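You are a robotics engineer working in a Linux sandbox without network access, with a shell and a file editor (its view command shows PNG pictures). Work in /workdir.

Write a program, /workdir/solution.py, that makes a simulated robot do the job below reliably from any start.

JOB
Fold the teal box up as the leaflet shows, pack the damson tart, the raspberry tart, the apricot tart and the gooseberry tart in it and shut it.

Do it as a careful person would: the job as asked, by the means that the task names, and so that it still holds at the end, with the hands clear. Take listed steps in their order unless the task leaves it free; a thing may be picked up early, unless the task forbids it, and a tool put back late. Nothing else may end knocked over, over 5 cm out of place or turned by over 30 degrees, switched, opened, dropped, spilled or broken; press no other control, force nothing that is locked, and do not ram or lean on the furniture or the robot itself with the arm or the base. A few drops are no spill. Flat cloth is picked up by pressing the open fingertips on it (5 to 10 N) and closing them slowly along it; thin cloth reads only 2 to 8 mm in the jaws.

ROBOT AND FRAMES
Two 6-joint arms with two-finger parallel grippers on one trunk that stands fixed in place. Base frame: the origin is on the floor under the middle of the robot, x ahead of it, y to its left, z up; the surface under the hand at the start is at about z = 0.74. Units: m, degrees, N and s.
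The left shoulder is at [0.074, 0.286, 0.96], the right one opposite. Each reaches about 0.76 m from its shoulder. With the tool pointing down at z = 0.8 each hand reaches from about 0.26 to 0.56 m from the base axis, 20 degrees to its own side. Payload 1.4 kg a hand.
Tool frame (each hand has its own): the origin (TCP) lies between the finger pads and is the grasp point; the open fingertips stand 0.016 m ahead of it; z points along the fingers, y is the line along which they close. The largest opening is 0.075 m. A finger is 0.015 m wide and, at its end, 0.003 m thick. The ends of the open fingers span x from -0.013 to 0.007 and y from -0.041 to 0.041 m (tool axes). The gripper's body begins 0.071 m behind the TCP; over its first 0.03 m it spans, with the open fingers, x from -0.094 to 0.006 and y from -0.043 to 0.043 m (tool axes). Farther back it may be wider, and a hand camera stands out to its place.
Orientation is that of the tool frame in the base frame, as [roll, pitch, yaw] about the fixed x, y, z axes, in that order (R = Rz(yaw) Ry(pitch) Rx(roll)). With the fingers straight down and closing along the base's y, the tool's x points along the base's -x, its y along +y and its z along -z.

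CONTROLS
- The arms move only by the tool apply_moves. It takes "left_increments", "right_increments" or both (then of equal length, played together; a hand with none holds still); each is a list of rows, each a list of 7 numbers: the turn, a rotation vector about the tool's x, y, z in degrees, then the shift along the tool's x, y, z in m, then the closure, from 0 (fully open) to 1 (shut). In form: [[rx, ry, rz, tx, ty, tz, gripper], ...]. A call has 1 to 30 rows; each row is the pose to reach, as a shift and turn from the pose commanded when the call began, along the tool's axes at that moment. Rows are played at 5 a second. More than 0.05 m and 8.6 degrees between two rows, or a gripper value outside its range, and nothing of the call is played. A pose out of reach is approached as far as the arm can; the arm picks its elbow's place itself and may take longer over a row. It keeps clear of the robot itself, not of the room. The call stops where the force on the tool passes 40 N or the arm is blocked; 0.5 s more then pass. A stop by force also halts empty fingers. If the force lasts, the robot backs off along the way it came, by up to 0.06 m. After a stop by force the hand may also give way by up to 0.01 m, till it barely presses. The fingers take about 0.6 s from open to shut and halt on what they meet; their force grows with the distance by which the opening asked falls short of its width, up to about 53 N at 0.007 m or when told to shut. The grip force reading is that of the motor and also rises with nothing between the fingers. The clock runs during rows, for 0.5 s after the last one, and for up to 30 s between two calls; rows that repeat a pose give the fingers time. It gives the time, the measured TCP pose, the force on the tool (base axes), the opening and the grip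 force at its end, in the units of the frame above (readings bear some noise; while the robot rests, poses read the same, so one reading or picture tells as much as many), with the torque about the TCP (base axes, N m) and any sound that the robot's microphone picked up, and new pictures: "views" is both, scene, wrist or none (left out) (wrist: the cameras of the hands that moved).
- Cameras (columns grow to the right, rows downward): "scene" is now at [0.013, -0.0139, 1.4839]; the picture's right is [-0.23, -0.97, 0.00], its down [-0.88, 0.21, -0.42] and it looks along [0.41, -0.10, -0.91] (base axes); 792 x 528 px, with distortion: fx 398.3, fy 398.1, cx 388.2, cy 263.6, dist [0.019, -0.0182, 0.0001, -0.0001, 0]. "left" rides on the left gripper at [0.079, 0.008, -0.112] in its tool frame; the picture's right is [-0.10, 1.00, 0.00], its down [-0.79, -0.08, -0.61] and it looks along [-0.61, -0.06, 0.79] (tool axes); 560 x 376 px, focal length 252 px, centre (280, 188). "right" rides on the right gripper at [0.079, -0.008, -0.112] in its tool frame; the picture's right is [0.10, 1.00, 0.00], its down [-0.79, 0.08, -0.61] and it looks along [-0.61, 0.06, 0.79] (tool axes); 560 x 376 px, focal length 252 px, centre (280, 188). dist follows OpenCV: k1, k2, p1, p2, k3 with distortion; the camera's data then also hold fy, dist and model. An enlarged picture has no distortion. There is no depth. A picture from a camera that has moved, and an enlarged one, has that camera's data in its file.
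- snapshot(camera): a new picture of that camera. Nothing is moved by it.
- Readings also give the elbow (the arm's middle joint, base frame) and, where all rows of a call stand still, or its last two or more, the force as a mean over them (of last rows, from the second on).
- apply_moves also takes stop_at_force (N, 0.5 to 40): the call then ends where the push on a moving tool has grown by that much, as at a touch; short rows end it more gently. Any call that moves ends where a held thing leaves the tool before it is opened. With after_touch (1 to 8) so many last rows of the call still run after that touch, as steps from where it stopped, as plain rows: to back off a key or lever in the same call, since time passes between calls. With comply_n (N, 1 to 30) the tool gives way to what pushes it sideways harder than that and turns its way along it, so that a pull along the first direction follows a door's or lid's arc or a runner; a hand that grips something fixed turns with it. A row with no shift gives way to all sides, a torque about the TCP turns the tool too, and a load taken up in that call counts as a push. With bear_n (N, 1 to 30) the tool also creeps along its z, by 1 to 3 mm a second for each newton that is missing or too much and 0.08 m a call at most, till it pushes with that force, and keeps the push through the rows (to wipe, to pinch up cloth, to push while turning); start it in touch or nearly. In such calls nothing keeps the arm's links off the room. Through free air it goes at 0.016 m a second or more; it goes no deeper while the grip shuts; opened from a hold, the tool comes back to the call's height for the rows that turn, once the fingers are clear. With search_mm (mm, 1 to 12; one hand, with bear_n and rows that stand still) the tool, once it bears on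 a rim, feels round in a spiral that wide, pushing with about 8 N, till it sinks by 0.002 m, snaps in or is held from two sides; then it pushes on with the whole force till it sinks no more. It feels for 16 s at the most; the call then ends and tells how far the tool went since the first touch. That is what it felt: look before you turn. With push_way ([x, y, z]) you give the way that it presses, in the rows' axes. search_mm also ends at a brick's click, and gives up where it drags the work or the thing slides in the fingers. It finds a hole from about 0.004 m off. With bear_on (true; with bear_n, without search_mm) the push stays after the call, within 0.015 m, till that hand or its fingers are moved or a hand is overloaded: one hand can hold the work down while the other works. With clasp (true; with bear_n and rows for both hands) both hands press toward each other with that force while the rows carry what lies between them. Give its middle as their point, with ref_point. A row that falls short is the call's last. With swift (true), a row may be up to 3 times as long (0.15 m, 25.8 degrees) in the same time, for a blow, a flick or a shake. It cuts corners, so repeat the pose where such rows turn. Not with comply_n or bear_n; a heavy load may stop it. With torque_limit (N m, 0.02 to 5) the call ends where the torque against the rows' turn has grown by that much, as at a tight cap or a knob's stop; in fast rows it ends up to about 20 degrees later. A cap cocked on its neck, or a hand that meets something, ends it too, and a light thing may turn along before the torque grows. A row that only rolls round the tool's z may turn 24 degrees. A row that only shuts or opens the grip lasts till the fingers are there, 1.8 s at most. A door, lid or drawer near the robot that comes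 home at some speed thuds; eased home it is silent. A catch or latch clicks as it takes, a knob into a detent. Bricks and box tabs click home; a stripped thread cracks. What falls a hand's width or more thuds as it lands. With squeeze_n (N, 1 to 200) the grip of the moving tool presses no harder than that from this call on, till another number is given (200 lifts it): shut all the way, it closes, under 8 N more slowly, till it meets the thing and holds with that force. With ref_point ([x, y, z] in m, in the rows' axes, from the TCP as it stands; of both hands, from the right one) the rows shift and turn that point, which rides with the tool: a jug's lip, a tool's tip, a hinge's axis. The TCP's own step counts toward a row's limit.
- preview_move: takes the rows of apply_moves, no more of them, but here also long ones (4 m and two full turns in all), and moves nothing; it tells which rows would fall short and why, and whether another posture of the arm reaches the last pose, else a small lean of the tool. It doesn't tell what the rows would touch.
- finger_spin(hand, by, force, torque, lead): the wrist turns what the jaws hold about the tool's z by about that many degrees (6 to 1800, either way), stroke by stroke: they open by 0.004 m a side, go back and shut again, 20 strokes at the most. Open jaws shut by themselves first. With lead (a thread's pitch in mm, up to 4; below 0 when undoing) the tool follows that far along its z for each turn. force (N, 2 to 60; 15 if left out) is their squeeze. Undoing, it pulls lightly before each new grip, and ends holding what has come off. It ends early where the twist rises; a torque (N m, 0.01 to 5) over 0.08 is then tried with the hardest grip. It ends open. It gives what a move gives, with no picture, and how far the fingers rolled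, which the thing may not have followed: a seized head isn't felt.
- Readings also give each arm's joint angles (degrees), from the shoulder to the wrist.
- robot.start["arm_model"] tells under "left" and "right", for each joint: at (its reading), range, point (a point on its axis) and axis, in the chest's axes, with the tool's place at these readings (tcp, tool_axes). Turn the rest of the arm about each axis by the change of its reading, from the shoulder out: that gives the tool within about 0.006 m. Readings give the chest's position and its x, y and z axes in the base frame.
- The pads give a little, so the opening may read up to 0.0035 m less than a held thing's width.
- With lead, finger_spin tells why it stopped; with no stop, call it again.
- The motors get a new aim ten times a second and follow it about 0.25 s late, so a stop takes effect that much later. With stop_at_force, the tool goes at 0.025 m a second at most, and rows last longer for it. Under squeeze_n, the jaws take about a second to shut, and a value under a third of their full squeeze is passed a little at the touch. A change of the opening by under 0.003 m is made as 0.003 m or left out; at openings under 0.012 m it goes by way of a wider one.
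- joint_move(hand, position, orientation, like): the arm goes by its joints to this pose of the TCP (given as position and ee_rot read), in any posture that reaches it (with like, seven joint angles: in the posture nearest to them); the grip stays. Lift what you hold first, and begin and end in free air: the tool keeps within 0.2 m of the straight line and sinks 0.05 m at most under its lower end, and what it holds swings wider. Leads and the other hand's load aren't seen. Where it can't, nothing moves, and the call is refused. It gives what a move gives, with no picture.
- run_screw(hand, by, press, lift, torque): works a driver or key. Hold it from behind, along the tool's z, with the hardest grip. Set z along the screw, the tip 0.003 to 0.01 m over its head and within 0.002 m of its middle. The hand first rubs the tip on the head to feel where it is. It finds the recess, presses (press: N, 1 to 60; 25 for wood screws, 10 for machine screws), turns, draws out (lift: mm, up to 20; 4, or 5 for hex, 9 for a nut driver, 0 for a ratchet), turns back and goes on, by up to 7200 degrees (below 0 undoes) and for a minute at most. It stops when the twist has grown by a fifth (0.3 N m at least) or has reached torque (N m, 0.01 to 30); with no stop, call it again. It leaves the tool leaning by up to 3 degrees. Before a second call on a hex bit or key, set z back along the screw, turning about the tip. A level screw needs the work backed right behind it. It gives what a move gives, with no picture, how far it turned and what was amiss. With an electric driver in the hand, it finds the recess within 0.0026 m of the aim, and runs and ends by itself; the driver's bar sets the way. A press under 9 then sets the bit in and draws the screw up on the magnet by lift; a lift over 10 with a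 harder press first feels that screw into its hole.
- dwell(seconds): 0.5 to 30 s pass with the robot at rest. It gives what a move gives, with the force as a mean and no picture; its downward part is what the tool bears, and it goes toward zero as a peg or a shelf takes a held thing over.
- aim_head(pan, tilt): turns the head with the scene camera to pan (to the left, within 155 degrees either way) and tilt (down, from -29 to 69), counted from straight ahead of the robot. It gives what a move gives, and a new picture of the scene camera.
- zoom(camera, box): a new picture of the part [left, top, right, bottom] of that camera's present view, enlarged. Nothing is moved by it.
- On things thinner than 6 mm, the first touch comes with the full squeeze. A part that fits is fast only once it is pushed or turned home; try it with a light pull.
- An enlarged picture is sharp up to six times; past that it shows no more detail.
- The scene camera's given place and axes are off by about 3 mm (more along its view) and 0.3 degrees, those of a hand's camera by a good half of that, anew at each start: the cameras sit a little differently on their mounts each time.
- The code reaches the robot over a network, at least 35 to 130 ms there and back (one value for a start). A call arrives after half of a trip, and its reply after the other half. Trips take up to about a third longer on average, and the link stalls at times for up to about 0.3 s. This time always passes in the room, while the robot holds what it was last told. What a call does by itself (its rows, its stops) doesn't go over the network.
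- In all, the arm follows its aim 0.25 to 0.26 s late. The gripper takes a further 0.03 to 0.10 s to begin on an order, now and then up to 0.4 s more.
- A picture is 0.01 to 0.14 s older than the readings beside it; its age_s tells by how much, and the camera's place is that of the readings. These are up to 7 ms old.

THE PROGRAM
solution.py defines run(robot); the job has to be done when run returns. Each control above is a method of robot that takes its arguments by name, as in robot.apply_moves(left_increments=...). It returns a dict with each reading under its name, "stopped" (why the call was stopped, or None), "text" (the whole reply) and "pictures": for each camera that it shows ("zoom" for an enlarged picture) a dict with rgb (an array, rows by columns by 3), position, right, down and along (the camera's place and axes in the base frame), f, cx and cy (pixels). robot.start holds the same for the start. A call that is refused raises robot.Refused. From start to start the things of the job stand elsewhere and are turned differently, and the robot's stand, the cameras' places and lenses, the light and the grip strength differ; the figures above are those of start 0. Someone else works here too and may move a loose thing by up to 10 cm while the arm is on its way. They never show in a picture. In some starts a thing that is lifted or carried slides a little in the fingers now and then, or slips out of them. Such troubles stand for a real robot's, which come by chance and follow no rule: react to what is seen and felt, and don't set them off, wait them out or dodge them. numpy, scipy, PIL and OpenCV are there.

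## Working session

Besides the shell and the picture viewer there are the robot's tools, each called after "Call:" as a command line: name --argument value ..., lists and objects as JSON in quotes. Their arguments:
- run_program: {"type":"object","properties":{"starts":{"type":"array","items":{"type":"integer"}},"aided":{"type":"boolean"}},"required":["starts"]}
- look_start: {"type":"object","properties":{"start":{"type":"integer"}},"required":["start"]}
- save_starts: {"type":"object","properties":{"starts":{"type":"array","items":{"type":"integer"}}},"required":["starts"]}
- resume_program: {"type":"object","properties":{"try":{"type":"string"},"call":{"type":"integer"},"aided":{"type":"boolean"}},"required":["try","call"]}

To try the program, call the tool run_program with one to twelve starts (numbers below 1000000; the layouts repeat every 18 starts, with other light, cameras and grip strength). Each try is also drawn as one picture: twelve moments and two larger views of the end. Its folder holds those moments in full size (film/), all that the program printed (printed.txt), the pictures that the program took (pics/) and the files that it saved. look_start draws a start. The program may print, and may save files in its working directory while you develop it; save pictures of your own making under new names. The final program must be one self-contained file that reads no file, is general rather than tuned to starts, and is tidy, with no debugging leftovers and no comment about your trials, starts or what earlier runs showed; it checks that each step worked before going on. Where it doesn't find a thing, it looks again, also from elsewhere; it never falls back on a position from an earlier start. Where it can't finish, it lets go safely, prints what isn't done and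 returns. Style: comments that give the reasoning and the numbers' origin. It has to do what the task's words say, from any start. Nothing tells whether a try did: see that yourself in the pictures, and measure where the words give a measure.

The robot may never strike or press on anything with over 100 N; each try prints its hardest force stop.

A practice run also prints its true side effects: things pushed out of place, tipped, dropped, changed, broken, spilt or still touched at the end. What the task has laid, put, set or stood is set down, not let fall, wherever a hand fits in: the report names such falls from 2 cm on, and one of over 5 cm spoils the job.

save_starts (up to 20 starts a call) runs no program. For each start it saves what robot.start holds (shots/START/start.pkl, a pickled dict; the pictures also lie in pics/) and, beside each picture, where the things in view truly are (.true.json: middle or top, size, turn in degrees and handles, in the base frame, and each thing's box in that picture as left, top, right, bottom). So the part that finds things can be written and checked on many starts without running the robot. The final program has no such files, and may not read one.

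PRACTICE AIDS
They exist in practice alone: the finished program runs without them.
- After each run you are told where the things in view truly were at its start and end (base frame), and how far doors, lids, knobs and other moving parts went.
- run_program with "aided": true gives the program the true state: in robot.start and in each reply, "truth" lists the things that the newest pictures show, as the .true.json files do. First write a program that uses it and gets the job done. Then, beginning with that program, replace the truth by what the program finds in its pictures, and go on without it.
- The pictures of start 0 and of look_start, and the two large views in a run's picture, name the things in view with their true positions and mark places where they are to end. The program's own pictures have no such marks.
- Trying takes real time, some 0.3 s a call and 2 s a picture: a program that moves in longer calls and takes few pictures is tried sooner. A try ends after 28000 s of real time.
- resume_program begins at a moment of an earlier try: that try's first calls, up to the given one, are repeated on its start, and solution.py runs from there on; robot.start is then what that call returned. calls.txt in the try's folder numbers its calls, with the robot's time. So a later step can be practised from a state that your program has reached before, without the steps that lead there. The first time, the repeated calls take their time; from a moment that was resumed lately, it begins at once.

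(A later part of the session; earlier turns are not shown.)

```bash
cd /workdir && ls -la && wc -l core.py model.py sight.py paths.py steps.py && cat core.py
```

```text
total 244
drwxr-xr-x  8 agent agent  4096 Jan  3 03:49 .
drwxr-xr-x 22 root  root   4096 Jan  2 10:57 ..
-rw-r--r--  1 agent agent  1653 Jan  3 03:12 collect.py
-rw-r--r--  1 agent agent 17744 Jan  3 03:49 core.py
-rw-r--r--  1 agent agent  5816 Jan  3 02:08 dev.py
-rw-r--r--  1 agent agent   315 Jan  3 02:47 exp.py
-rw-r--r--  1 agent agent   766 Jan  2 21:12 exp0.py
-rw-r--r--  1 agent agent  1127 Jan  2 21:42 exp_lift.py
-rw-r--r--  1 agent agent  1847 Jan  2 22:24 exp_pinch.py
drwxr-xr-x  2 agent agent  4096 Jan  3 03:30 keep
-rw-r--r--  1 agent agent  5115 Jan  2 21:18 lib0.py
-rw-r--r--  1 agent agent  3981 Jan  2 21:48 lib1.py
-rw-r--r--  1 agent agent  3949 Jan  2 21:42 log.pkl
-rw-r--r--  1 agent agent  5352 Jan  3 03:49 model.py
-rw-r--r--  1 agent agent 14953 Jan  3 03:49 paths.py
drwxr-xr-x  2 agent agent  4096 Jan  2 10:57 pics
drwxr-xr-x 61 agent agent  4096 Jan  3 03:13 runs
drwxr-xr-x 20 agent agent  4096 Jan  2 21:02 shots
-rw-r--r--  1 agent agent 22185 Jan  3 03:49 sight.py
-rw-r--r--  1 agent agent 58764 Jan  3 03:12 solution.py
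drwxr-xr-x  3 agent agent  4096 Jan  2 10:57 start0
-rw-r--r--  1 agent agent 23493 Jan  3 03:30 steps.py
drwxr-xr-x  2 agent agent  4096 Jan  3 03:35 tools
-rw-r--r--  1 agent agent  2905 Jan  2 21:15 vis.py
  416 core.py
  112 model.py
  411 sight.py
  274 paths.py
  420 steps.py
 1633 total
import cv2
import numpy as np
from scipy.optimize import least_squares
from scipy.spatial.distance import cdist
from scipy.spatial.transform import Rotation

# Lengths are in mm, angles in degrees and forces in N, except at the robot's interface.
EX, EY, EZ = np.eye(3)
TABLE = 740.0


class Failed(Exception):
    """A step that could not be brought off."""


def vec(*v):
    return np.array(v, float)


def unit(v):
    return np.asarray(v, float) / np.linalg.norm(v)


def cross(a, b):
    return vec(a[1] * b[2] - a[2] * b[1], a[2] * b[0] - a[0] * b[2], a[0] * b[1] - a[1] * b[0])


def sin(a):
    return np.sin(a * (np.pi / 180))


def cos(a):
    return np.cos(a * (np.pi / 180))


def atan2(y, x):
    return np.degrees(np.arctan2(y, x))


def wrap(a):
    return (a + 180) % 360 - 180


def turn(rotvec):
    return cv2.Rodrigues(np.radians(np.asarray(rotvec, float)))[0]


def rotvec(R):
    return np.degrees(Rotation.from_matrix(R).as_rotvec())


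def axes(z, x):
    """The orientation whose z is as given and whose x is as near to the given one as can be."""
    z = unit(z)
    x = unit(np.asarray(x, float) - z * np.dot(x, z))
    return np.stack([x, cross(z, x), z], 1)


class Frame:
    """A place and an orientation."""

    def __init__(self, p=(0, 0, 0), R=np.eye(3)):
        self.p, self.R = np.array(p, float), R

    def __call__(self, points):
        return np.asarray(points, float) @ self.R.T + self.p

    def __mul__(self, other):
        return Frame(self(other.p), self.R @ other.R)

    def __add__(self, shift):
        return Frame(self.p + shift, self.R)

    def local(self, points):
        return (np.asarray(points, float) - self.p) @ self.R

    def inverse(self):
        return Frame(-self.p @ self.R, self.R.T)

    def toward(self, other, t):
        return Frame(self.p + t * (other.p - self.p), self.R @ turn(t * rotvec(self.R.T @ other.R)))

    @property
    def yaw(self):
        return atan2(self.R[1, 0], self.R[0, 0])


def level(x, y, z, yaw):
    return Frame((x, y, z), turn(yaw * EZ))


def placed(point, R, tool_point):
    """The tool's pose that has orientation R and one of its points at a given place."""
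    return Frame(np.asarray(point, float) - R @ np.asarray(tool_point, float), R)


# ---------------------------------------------------------------- arms

# Link lengths and joint ranges follow from robot.start["arm_model"]. The joints are base yaw,
# shoulder, elbow, wrist pitch, wrist yaw and roll.
UPPER_ARM, FOREARM, ELBOW_BEND, WRIST_LINK = 264.0, 252.3, 13.76, 74.0
WRIST_TO_TCP = vec(44.0, 0, 166.3)
JOINT_LOW, JOINT_HIGH = vec(-148, -88, 2, -88, 2, -118), vec(173, 118, 175, 88, 178, 118)
# N mm a radian, from how far each joint gives under a known push, the links' own flex included.
JOINT_STIFFNESS = vec(160, 250, 250, 21.5, 11.7, 10.8) * 1000
FULL_OPENING = 75.0
TIP = vec(0, 0, 16)


def fingertip(side, opening):
    """The middle of one finger's end, on the pad's side, in tool axes."""
    return TIP + EY * side * opening / 2


def forward(side, q):
    """The tool's pose at joint angles q, with a point on each joint's axis and that axis."""
    out = vec(cos(-side * q[0]), sin(-side * q[0]), 0)
    across = cross(EZ, out)

    def rising(angle):
        return cos(angle) * out + sin(angle) * EZ

    foot = vec(60, 300 * side, 960)
    shoulder = foot + 20 * out
    elbow = shoulder + UPPER_ARM * rising(90 - q[1])
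    pitch = elbow + FOREARM * rising(90 - q[1] - q[2] + ELBOW_BEND)
    link = rising(90 - q[1] - q[2] - q[3])
    wrist = pitch + WRIST_LINK * link
    z = link * cos(q[4] - 90) + across * side * sin(q[4] - 90)
    x = rising(-q[1] - q[2] - q[3])
    x = x * cos(q[5]) - side * cross(z, x) * sin(q[5])
    R = np.stack([x, cross(z, x), z], 1)
    return (Frame(wrist + R @ WRIST_TO_TCP, R), np.array([foot, shoulder, elbow, pitch, wrist, wrist]),
            np.array([-side * EZ, across, across, across, side * cross(link, across), -side * z]))


def inverse(side, tool):
    """The joint angles (elbow up) for a pose or a stack of poses; nan where the arm is too short or too long."""
    wrist = tool.p - tool.R @ WRIST_TO_TCP - vec(60, 300 * side, 960)
    yaw = atan2(wrist[..., 1], wrist[..., 0])

    def out(v):
        return cos(yaw) * v[..., 0] + sin(yaw) * v[..., 1]

    x, y, z = (tool.R[..., i] for i in range(3))
    dip = atan2(-z[..., 2], out(z))
    r, h = out(wrist) - WRIST_LINK * cos(dip) - 20, wrist[..., 2] + WRIST_LINK * sin(dip)
    span = np.hypot(r, h)
    span = np.where((span > 50) & (span < UPPER_ARM + FOREARM - 2), span, np.nan)
    upper = atan2(h, r) + np.degrees(np.arccos((UPPER_ARM ** 2 + span ** 2 - FOREARM ** 2) / (2 * UPPER_ARM * span)))
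    fore = atan2(h - UPPER_ARM * sin(upper), r - UPPER_ARM * cos(upper))
    aside = np.degrees(np.arcsin(np.clip(cos(yaw) * z[..., 1] - sin(yaw) * z[..., 0], -1, 1)))
    roll = atan2(sin(dip) * out(y) + cos(dip) * y[..., 2], -sin(dip) * out(x) - cos(dip) * x[..., 2])
    return np.stack([-side * yaw, 90 - upper, upper - fore + ELBOW_BEND, dip + fore - ELBOW_BEND,
                     90 + side * aside, -side * roll], -1)


def hand_gap(points, opening):
    """How far points, in tool axes, are from the hand; below zero within it."""
    x, y, z = points[:, 0], np.abs(points[:, 1]), points[:, 2]
    thick = np.interp(z, (-50, -12, 16), (23, 6.8, 2.2))
    flare = np.interp(z, (-54, -42, -26, 16), (-97, -60, -42, -5.5))
    finger = np.max([z - 16, -58 - z, x - 6, 0.73 * (flare - x), opening / 2 - y, y - opening / 2 - thick], 0)
    body = np.max([z + 56, -210 - z, x - 8, -97 - x, y - 45], 0)
    camera = np.max([z + 103, -140 - z, x - 104, -x, y - 22], 0)
    return np.minimum(np.minimum(finger, body), camera)


def hand_outline(opening):
    """The hand's corners in tool axes, apart from the fingers' ends."""
    fingers = [(x, s * (opening / 2 + thick), z) for s in (1, -1)
               for x, z, thick in ((6, -12, 7), (-30, -12, 7), (6, -50, 23), (-60, -42, 20))]
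    body = [(x, s * 45, z) for s in (1, -1) for x, z in ((8, -58), (-97, -54), (8, -200), (-97, -200))]
    camera = [(104, s * 22, z) for s in (1, -1) for z in (-103, -137)]
    return np.array(fingers + body + camera, float)


def hand_skin():
    grid = np.mgrid[-95:104:16.5, -42:43:14, -205:17:17].reshape(3, -1).T
    gap = hand_gap(grid, 0)
    return grid[(gap < 2) & (gap > -14)]


HAND_SKIN, FOREARM_RADIUS = hand_skin(), 40.0


def forearm(side, q):
    """Points along the middle of the forearm and the wrist."""
    joints = forward(side, q)[1]
    return np.vstack([np.linspace(joints[2], joints[3], 7), joints[4]])


def body_gap(points):
    """How far points are from the room that the robot keeps free round its stand and its shoulders."""
    x, y, z = points[:, 0], np.abs(points[:, 1]), points[:, 2]
    return min(np.max([x - 172, y - 440, z - 878], 0).min(), np.max([x - 128, y - 345, z - 985], 0).min())


class Way:
    """A point of a path: the tool's true pose, the opening, the force that a point of the tool exerts, and
    where the box has been taken by then."""

    def __init__(self, tool, opening=None, force=(0, 0, 0), at=TIP, box=Frame()):
        self.tool, self.opening, self.box = tool, opening, box
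        self.force, self.at = np.array(force, float), np.array(at, float)

    def on(self, box):
        """From the box's frame to the robot's."""
        return Way(box * self.tool, self.opening, box.R @ self.force, self.at, box * self.box)

    def toward(self, other, t):
        return Way(self.tool.toward(other.tool, t), self.opening + t * (other.opening - self.opening),
                   self.force + t * (other.force - self.force), self.at + t * (other.at - self.at))


def thinned(ways):
    """A path without the points that all but repeat the one before."""
    kept = ways[-1:]
    for way in ways[-2::-1]:
        change = way.tool.inverse() * kept[0].tool
        if np.linalg.norm(change.p) > 8 or np.linalg.norm(rotvec(change.R)) > 2:
            kept.insert(0, way)
    return kept


# What the readings don't show. The links bend by so many degrees for each metre of the hand's lever about
# a joint. The rest differs from start to start: the offsets of the six joints, the shift and the lean of the
# arm's foot, and the shift of the tool. All are from the hands' cameras' places over the blank.
SAG = vec(0, 1.5, 0, 7.3, 8.2, 4)
USUAL_ERROR = vec(0, 0, 0, 0, 0, 0, 0, 0, 0, 0, -0.9, 1.3, 0, 0.4)
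ERROR_SPREAD = vec(1, 1, 1, 3, 3, 3, 10, 5, 4, 0.3, 0.3, 0.8, 0.8, 0.8)


def torques(side, q, point, force):
    """What a force at a point of the tool takes from each joint."""
    tool, points, directions = forward(side, q)
    return (directions * np.cross(tool(point) - points, force)).sum(1)


def sag(side, q):
    return SAG * torques(side, q, (-30, 0, -110), -EZ) / 1000


class Arm:
    """One arm: what its readings truly mean, and what it has been told last."""

    def __init__(self, name, reply):
        self.name, self.side, self.mount = name, 1 if name == "left" else -1, None
        self.correct(USUAL_ERROR)
        self.take(reply)
        self.way = Way(self.tool, self.opening)
        self.settle()

    def correct(self, error):
        foot, lean = vec(60, 300 * self.side, 960), turn((*error[9:11], 0))
        self.error, self.foot = error, Frame(foot + error[6:9] - lean @ foot, lean)

    def take(self, reply):
        turned = Rotation.from_euler("xyz", reply[self.name + "_ee_rot"], degrees=True).as_matrix()
        self.read = Frame(vec(*reply[self.name + "_position"]) * 1000, turned)
        self.q = np.delete(vec(*reply[self.name + "_joint angles"]), 2)
        fine = inverse(self.side, self.read)  # the pose is given more finely than the angles
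        if np.abs(fine - self.q).max() < 3:
            self.q = fine
        self.tool = self.true(self.q)
        self.bulk = self.tool(HAND_SKIN), forearm(self.side, self.q + self.error[:6])
        self.opening = reply[self.name + "_opening"] * 1000
        self.grip = reply[self.name + "_gripper_force"]
        self.force = vec(*reply[self.name + "_force"])

    def settle(self):
        """Go on from where the arm stands, as the robot does after a stop."""
        self.told, self.way = self.read, Way(self.tool, self.way.opening)

    def pose(self, angles):
        """The tool's pose at the true angles of the joints."""
        return self.foot * forward(self.side, angles)[0] * Frame(self.error[11:])

    def true(self, q):
        """The tool's pose at the angles that are read."""
        return self.pose(q + self.error[:6] + sag(self.side, q + self.error[:6]))

    def joints(self, way):
        """The true angles to aim at. The joints are springs, so a force is got by aiming beyond the pose."""
        angles = inverse(self.side, self.foot.inverse() * (way.tool + way.tool.R @ -self.error[11:]))
        if way.force.any():
            angles = angles + np.degrees(torques(self.side, angles, way.at, way.force) / JOINT_STIFFNESS)
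        return angles

    def order(self, way):
        """The pose to tell the robot."""
        angles = self.joints(way)
        if np.isnan(angles).any():
            raise Failed("a pose is out of the %s arm's reach" % self.name)
        return forward(self.side, angles - sag(self.side, angles) - self.error[:6])[0]

    def margin(self, way):
        """The room, in degrees, to a joint's stop or to the straight elbow."""
        q = self.joints(way) - self.error[:6]
        room = np.minimum(np.minimum(q - JOINT_LOW, JOINT_HIGH - q).min(-1), (q[..., 2] - ELBOW_BEND - 12) / 2)
        return np.where(np.isnan(room), -90.0, room)

    def rows(self, ways, step):
        """The path cut into rows of at most step mm; a repeated way is a row that stands still."""
        rows, last = [], self.way
        for way in ways:
            way = Way(way.tool, last.opening if way.opening is None else way.opening, way.force, way.at)
            a, b = self.order(last), self.order(way)
            # Three mm count as a degree; the robot takes 8.6 degrees a row at the most.
            count = max(np.linalg.norm(b.p - a.p) / step, np.linalg.norm(rotvec(a.R.T @ b.R)) / min(7, step / 3), 1)
            count = int(np.ceil(count - 1e-6))
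            rows += [last.toward(way, (i + 1) / count) for i in range(count)]
            last = way
        return rows


class Rig:
    """The robot, moved along paths of true poses."""

    def __init__(self, robot):
        self.robot, self.reply = robot, robot.start
        self.left, self.right = Arm("left", robot.start), Arm("right", robot.start)
        self.clicks = 0

    def take(self, reply):
        self.reply = reply
        self.left.take(reply)
        self.right.take(reply)
        self.clicks += reply["text"].lower().count("click")

    def move(self, arm, ways, step=25, **options):
        """Play a path at step mm a row (a fifth of a second). Tells why it stopped, if it did."""
        rows = arm.rows(ways, step)
        for first in range(0, len(rows), 30):
            increments = []
            for way in rows[first:first + 30]:
                told = arm.order(way)
                change = arm.told.inverse() * told
                closure = np.clip(1 - way.opening / FULL_OPENING, 0, 1)
                increments.append([float(v) for v in (*rotvec(change.R), *change.p / 1000, closure)])
            self.take(self.robot.apply_moves(**{arm.name + "_increments": increments}, views="none", **options))
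            arm.told, arm.way = told, way
            if self.reply["stopped"]:
                arm.settle()
                return self.reply["stopped"]
        return None

    def sync(self, arm):
        """Rows count from the pose that the robot was told last; only a move by the joints names it outright."""
        told = arm.order(arm.way)
        angles = Rotation.from_matrix(told.R).as_euler("xyz", degrees=True)
        self.take(self.robot.joint_move(hand=arm.name, position=(told.p / 1000).tolist(), orientation=angles.tolist(),
                                        like=np.insert(arm.q, 2, 0).tolist()))
        arm.told = told

    def zoom(self, camera, low, high):
        return self.robot.zoom(camera=camera, box=[int(round(v)) for v in (*low, *high)])["pictures"]["zoom"]

    def wait(self, seconds):
        self.take(self.robot.dwell(seconds=seconds))

    def jaws(self, arm, opening, rows=3, **options):
        way = Way(arm.way.tool, opening, arm.way.force, arm.way.at)
        return self.move(arm, [way] * rows, **options)

    def clearance(self, arm, tool, opening, points, other=None):
        """The room between an arm at a pose and the table, the robot itself, some points and the other arm's bulk."""
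        skin, limb = other or (self.right if arm is self.left else self.left).bulk
        mine = forearm(arm.side, arm.joints(Way(tool)))
        corners = tool(hand_outline(opening))
        room = min(corners[:, 2].min() - TABLE, body_gap(corners), body_gap(mine) - FOREARM_RADIUS + 10)
        for things, radius in ((points, 0), (skin, 12), (limb, FOREARM_RADIUS)):
            if len(things):
                room = min(room, hand_gap(tool.local(things), opening).min() - radius,
                           cdist(mine, things).min() - radius - FOREARM_RADIUS)
        return room

    def travel(self, arm, tool, opening, points):
        """Up, across by the joints and down to a pose, just so high that the table and the points are missed."""
        def raised(pose, height):
            """Straight up as far as the wrist allows, and the rest with the shoulder."""
            for rise in np.arange(height, -1, -10):
                if rise < 10 or arm.margin(Way(pose + rise * EZ)) > 2:
                    q = arm.joints(Way(pose + rise * EZ))
                    return [arm.joints(Way(pose)), q, q - vec(0, (height - rise) / 5, 0, 0, 0, 0)]

        def line(a, b):
            count = int(np.abs((b - a) * vec(1.5, 1.5, 1.5, 1, 1, 1)).max() / 4) + 1
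            return [arm.pose(a + t * (b - a)) for t in np.arange(1, count + 1) / count]

        def room(poses, openings):
            return min(self.clearance(arm, pose, wide, points) for pose in poses for wide in openings)

        start, before = arm.way.tool, arm.way.opening
        if np.isnan(arm.joints(Way(start)) + arm.joints(Way(tool))).any():
            raise Failed("a pose is out of the %s arm's reach" % arm.name)
        paths = []
        for height in (40, 70, 100, 140, 180, 230, 280, 340):
            up, down = (raised(pose, max(TABLE + height - pose(TIP)[2], 0)) for pose in (start, tool))
            rising, across = line(*up[:2]) + line(*up[1:]), line(up[2], down[2])
            sinking = line(down[2], down[1]) + line(down[1], down[0])
            # The ends may be as close to things as they have to be; between them the hand keeps 20 mm off.
            spare = min(room(rising, [before]) - min(room([start], [before]) - 2, 8),
                        room(sinking, [opening]) - min(room([tool], [opening]) - 2, 8),
                        room(across, [FULL_OPENING]) - 20, min(pose(TIP)[2] for pose in across) - TABLE - 35)
            paths.append((spare, [Way(pose, before) for pose in rising] + [Way(pose, opening) for pose in across + sinking]))
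            if spare >= 0:
                break
        spare, ways = max(paths, key=lambda path: path[0])
        if spare < -12:
            raise Failed("the %s arm finds no free way" % arm.name)
        if self.move(arm, thinned(ways), step=40):
            raise Failed("the %s arm met something on its way" % arm.name)
        astray = arm.told.inverse() * arm.read
        if np.linalg.norm(astray.p) > 8 or np.linalg.norm(rotvec(astray.R)) > 3:
            self.sync(arm)
```

```bash
cd /workdir && cat model.py
```

```text
# ---------------------------------------------------------------- the box

# The blank's outline, measured in enlarged pictures. Its frame lies on the table under the middle of
# the base: x to the right side, y to the lid. The card is 3 mm thick and folds about its middle.
CARD = 3.0
SIDE_CREASE, SIDE_EDGE = 81.5, 129.4
EAR_CREASE, END_CREASE = 83.2, 86.6
TOP_CREASE, INNER_CREASE, INNER_EDGE = 134.8, 141.4, 186.8
LID_CREASE, FLAP_CREASE, FLAP_EDGE = 135.0, 298.0, 337.0
WING_CREASE, WING_EDGE = 76.8, 117.0
WALL = SIDE_EDGE - SIDE_CREASE
KEPT = 0.58  # a crease that is held for some seconds keeps this share of the farthest that it was bent


def both_halves(half):
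    return half + [(-x, y) for x, y in half[::-1]]


def make_panels():
    """name: (the panel that it hangs on, a point of the crease, its axis, the outline anticlockwise)"""
    panels = {"base": (None, None, None, both_halves([(SIDE_CREASE, -END_CREASE), (SIDE_CREASE, END_CREASE)]))}
    panels["front"] = ("base", (0, -END_CREASE), (-1, 0),
                       both_halves([(83, -TOP_CREASE), (83, -92), (SIDE_CREASE, -END_CREASE)]))
    panels["top"] = ("front", (0, -TOP_CREASE), (-1, 0), both_halves([(79, -INNER_CREASE), (79, -TOP_CREASE)]))
    panels["inner"] = ("top", (0, -INNER_CREASE), (-1, 0), both_halves(
        [(26.5, -INNER_EDGE), (28.5, -189.8), (61, -189.8), (63, -INNER_EDGE), (76, -INNER_EDGE), (79, -INNER_CREASE)]))
    panels["back"] = ("base", (0, END_CREASE), (1, 0), both_halves([(SIDE_CREASE, END_CREASE), (SIDE_CREASE, LID_CREASE)]))
    panels["lid"] = ("back", (0, LID_CREASE), (1, 0), both_halves([(77.7, LID_CREASE), (77.7, FLAP_CREASE)]))
    panels["flap"] = ("lid", (0, FLAP_CREASE), (1, 0), both_halves([(72.1, FLAP_CREASE), (60.6, FLAP_EDGE)]))
    for tag, s in (("R", 1), ("L", -1)):
        def sided(outline):
            return [(s * x, y) for x, y in outline[::s]]

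        panels["side" + tag] = ("base", (s * SIDE_CREASE, 0), (0, -s), sided(
            [(SIDE_CREASE, -EAR_CREASE), (SIDE_EDGE, -EAR_CREASE), (SIDE_EDGE, EAR_CREASE), (SIDE_CREASE, EAR_CREASE)]))
        panels["fear" + tag] = ("side" + tag, (0, -EAR_CREASE), (-1, 0), sided(
            [(84.1, -142.7), (117.5, -142.7), (127.5, -122.7), (127.5, -EAR_CREASE), (84.1, -EAR_CREASE)]))
        panels["bear" + tag] = ("side" + tag, (0, EAR_CREASE), (1, 0), sided(
            [(84.1, EAR_CREASE), (127.5, EAR_CREASE), (127.5, 118.7), (117.5, 138.7), (84.1, 138.7)]))
        panels["wing" + tag] = ("lid", (s * WING_CREASE, 0), (0, -s), sided(
            [(WING_CREASE, 140.4), (85, 142.1), (92.8, 146.8), (101.2, 156.1), (109.5, 168.8), (WING_EDGE, 185),
             (WING_EDGE, 275.4), (WING_CREASE, 290.4)]))
    return panels


PANELS = make_panels()


def panel_frame(name, angles):
    """The way from the flat blank (z = 0 in the card's middle) to the box's frame, for one panel."""
    parent, point, axis, _ = PANELS[name]
    if parent is None:
        return Frame((0, 0, CARD / 2))
    R, crease = turn(vec(*axis, 0) * angles.get(name, 0.0)), vec(*point, 0)
    return panel_frame(parent, angles) * Frame(crease - R @ crease, R)


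def panel_frames(angles):
    return {name: panel_frame(name, angles) for name in PANELS}


def crease_frame(name, along=0.0):
    """A frame on a panel's crease, in the flat blank's axes: x away from the panel, y the crease's axis."""
    _, point, axis, _ = PANELS[name]
    y = vec(*axis, 0)
    return Frame(vec(*point, 0) + along * np.abs(y), np.stack([np.cross(y, EZ), y, EZ], 1))


def reach_of(name):
    """How far a panel's outer edge is from its crease."""
    return -crease_frame(name).local([(x, y, 0) for x, y in PANELS[name][3]])[:, 0].min()


def spread(outline, spacing=7.0):
    """Points along a panel's outline and all over it."""
    corners = np.array(outline, float)
    edges = [a + t * (b - a) for a, b in zip(corners, np.roll(corners, -1, 0))
             for t in np.arange(0, 1, spacing / 1.5 / np.linalg.norm(b - a))]
    low, high = corners.min(0), corners.max(0)
    inside = [(x, y) for x in np.arange(low[0] + 5, high[0], 2 * spacing) for y in np.arange(low[1] + 5, high[1], 2 * spacing)
              if cv2.pointPolygonTest(corners.astype(np.float32), (x, y), False) > 0]
    return np.array([(x, y, 0) for x, y in edges + inside])


SPREAD = {name: spread(panel[3]) for name, panel in PANELS.items()}


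def hangs_on(name, other):
    return name is not None and (name == other or hangs_on(PANELS[name][0], other))


def family(name):
    """A panel and all that hangs on it."""
    return [other for other in PANELS if hangs_on(other, name)]


def card_points(angles, without=()):
    """Points all over the box in its own frame, without some panels."""
    return np.vstack([frame(SPREAD[name]) for name, frame in panel_frames(angles).items() if name not in without])


def rocked(angle, about=END_CREASE):
    """The box's pose, in its own frame, with the front tipped up: about the back wall's crease, or a line beyond."""
    pivot = Frame((0, about, CARD / 2))
    return pivot * Frame(R=turn(-angle * EX)) * pivot.inverse()


TART_WIDTH, TART_HEIGHT = 52.0, 18.0
TART_SKIN = np.array([(r * cos(a), r * sin(a), z) for r, z in ((26, 18), (26, 8), (13, 18)) for a in range(0, 360, 20)])
SPOT = 35.0  # leaves 18 mm between the tarts, and 12 mm to the lid's wings and flap
```

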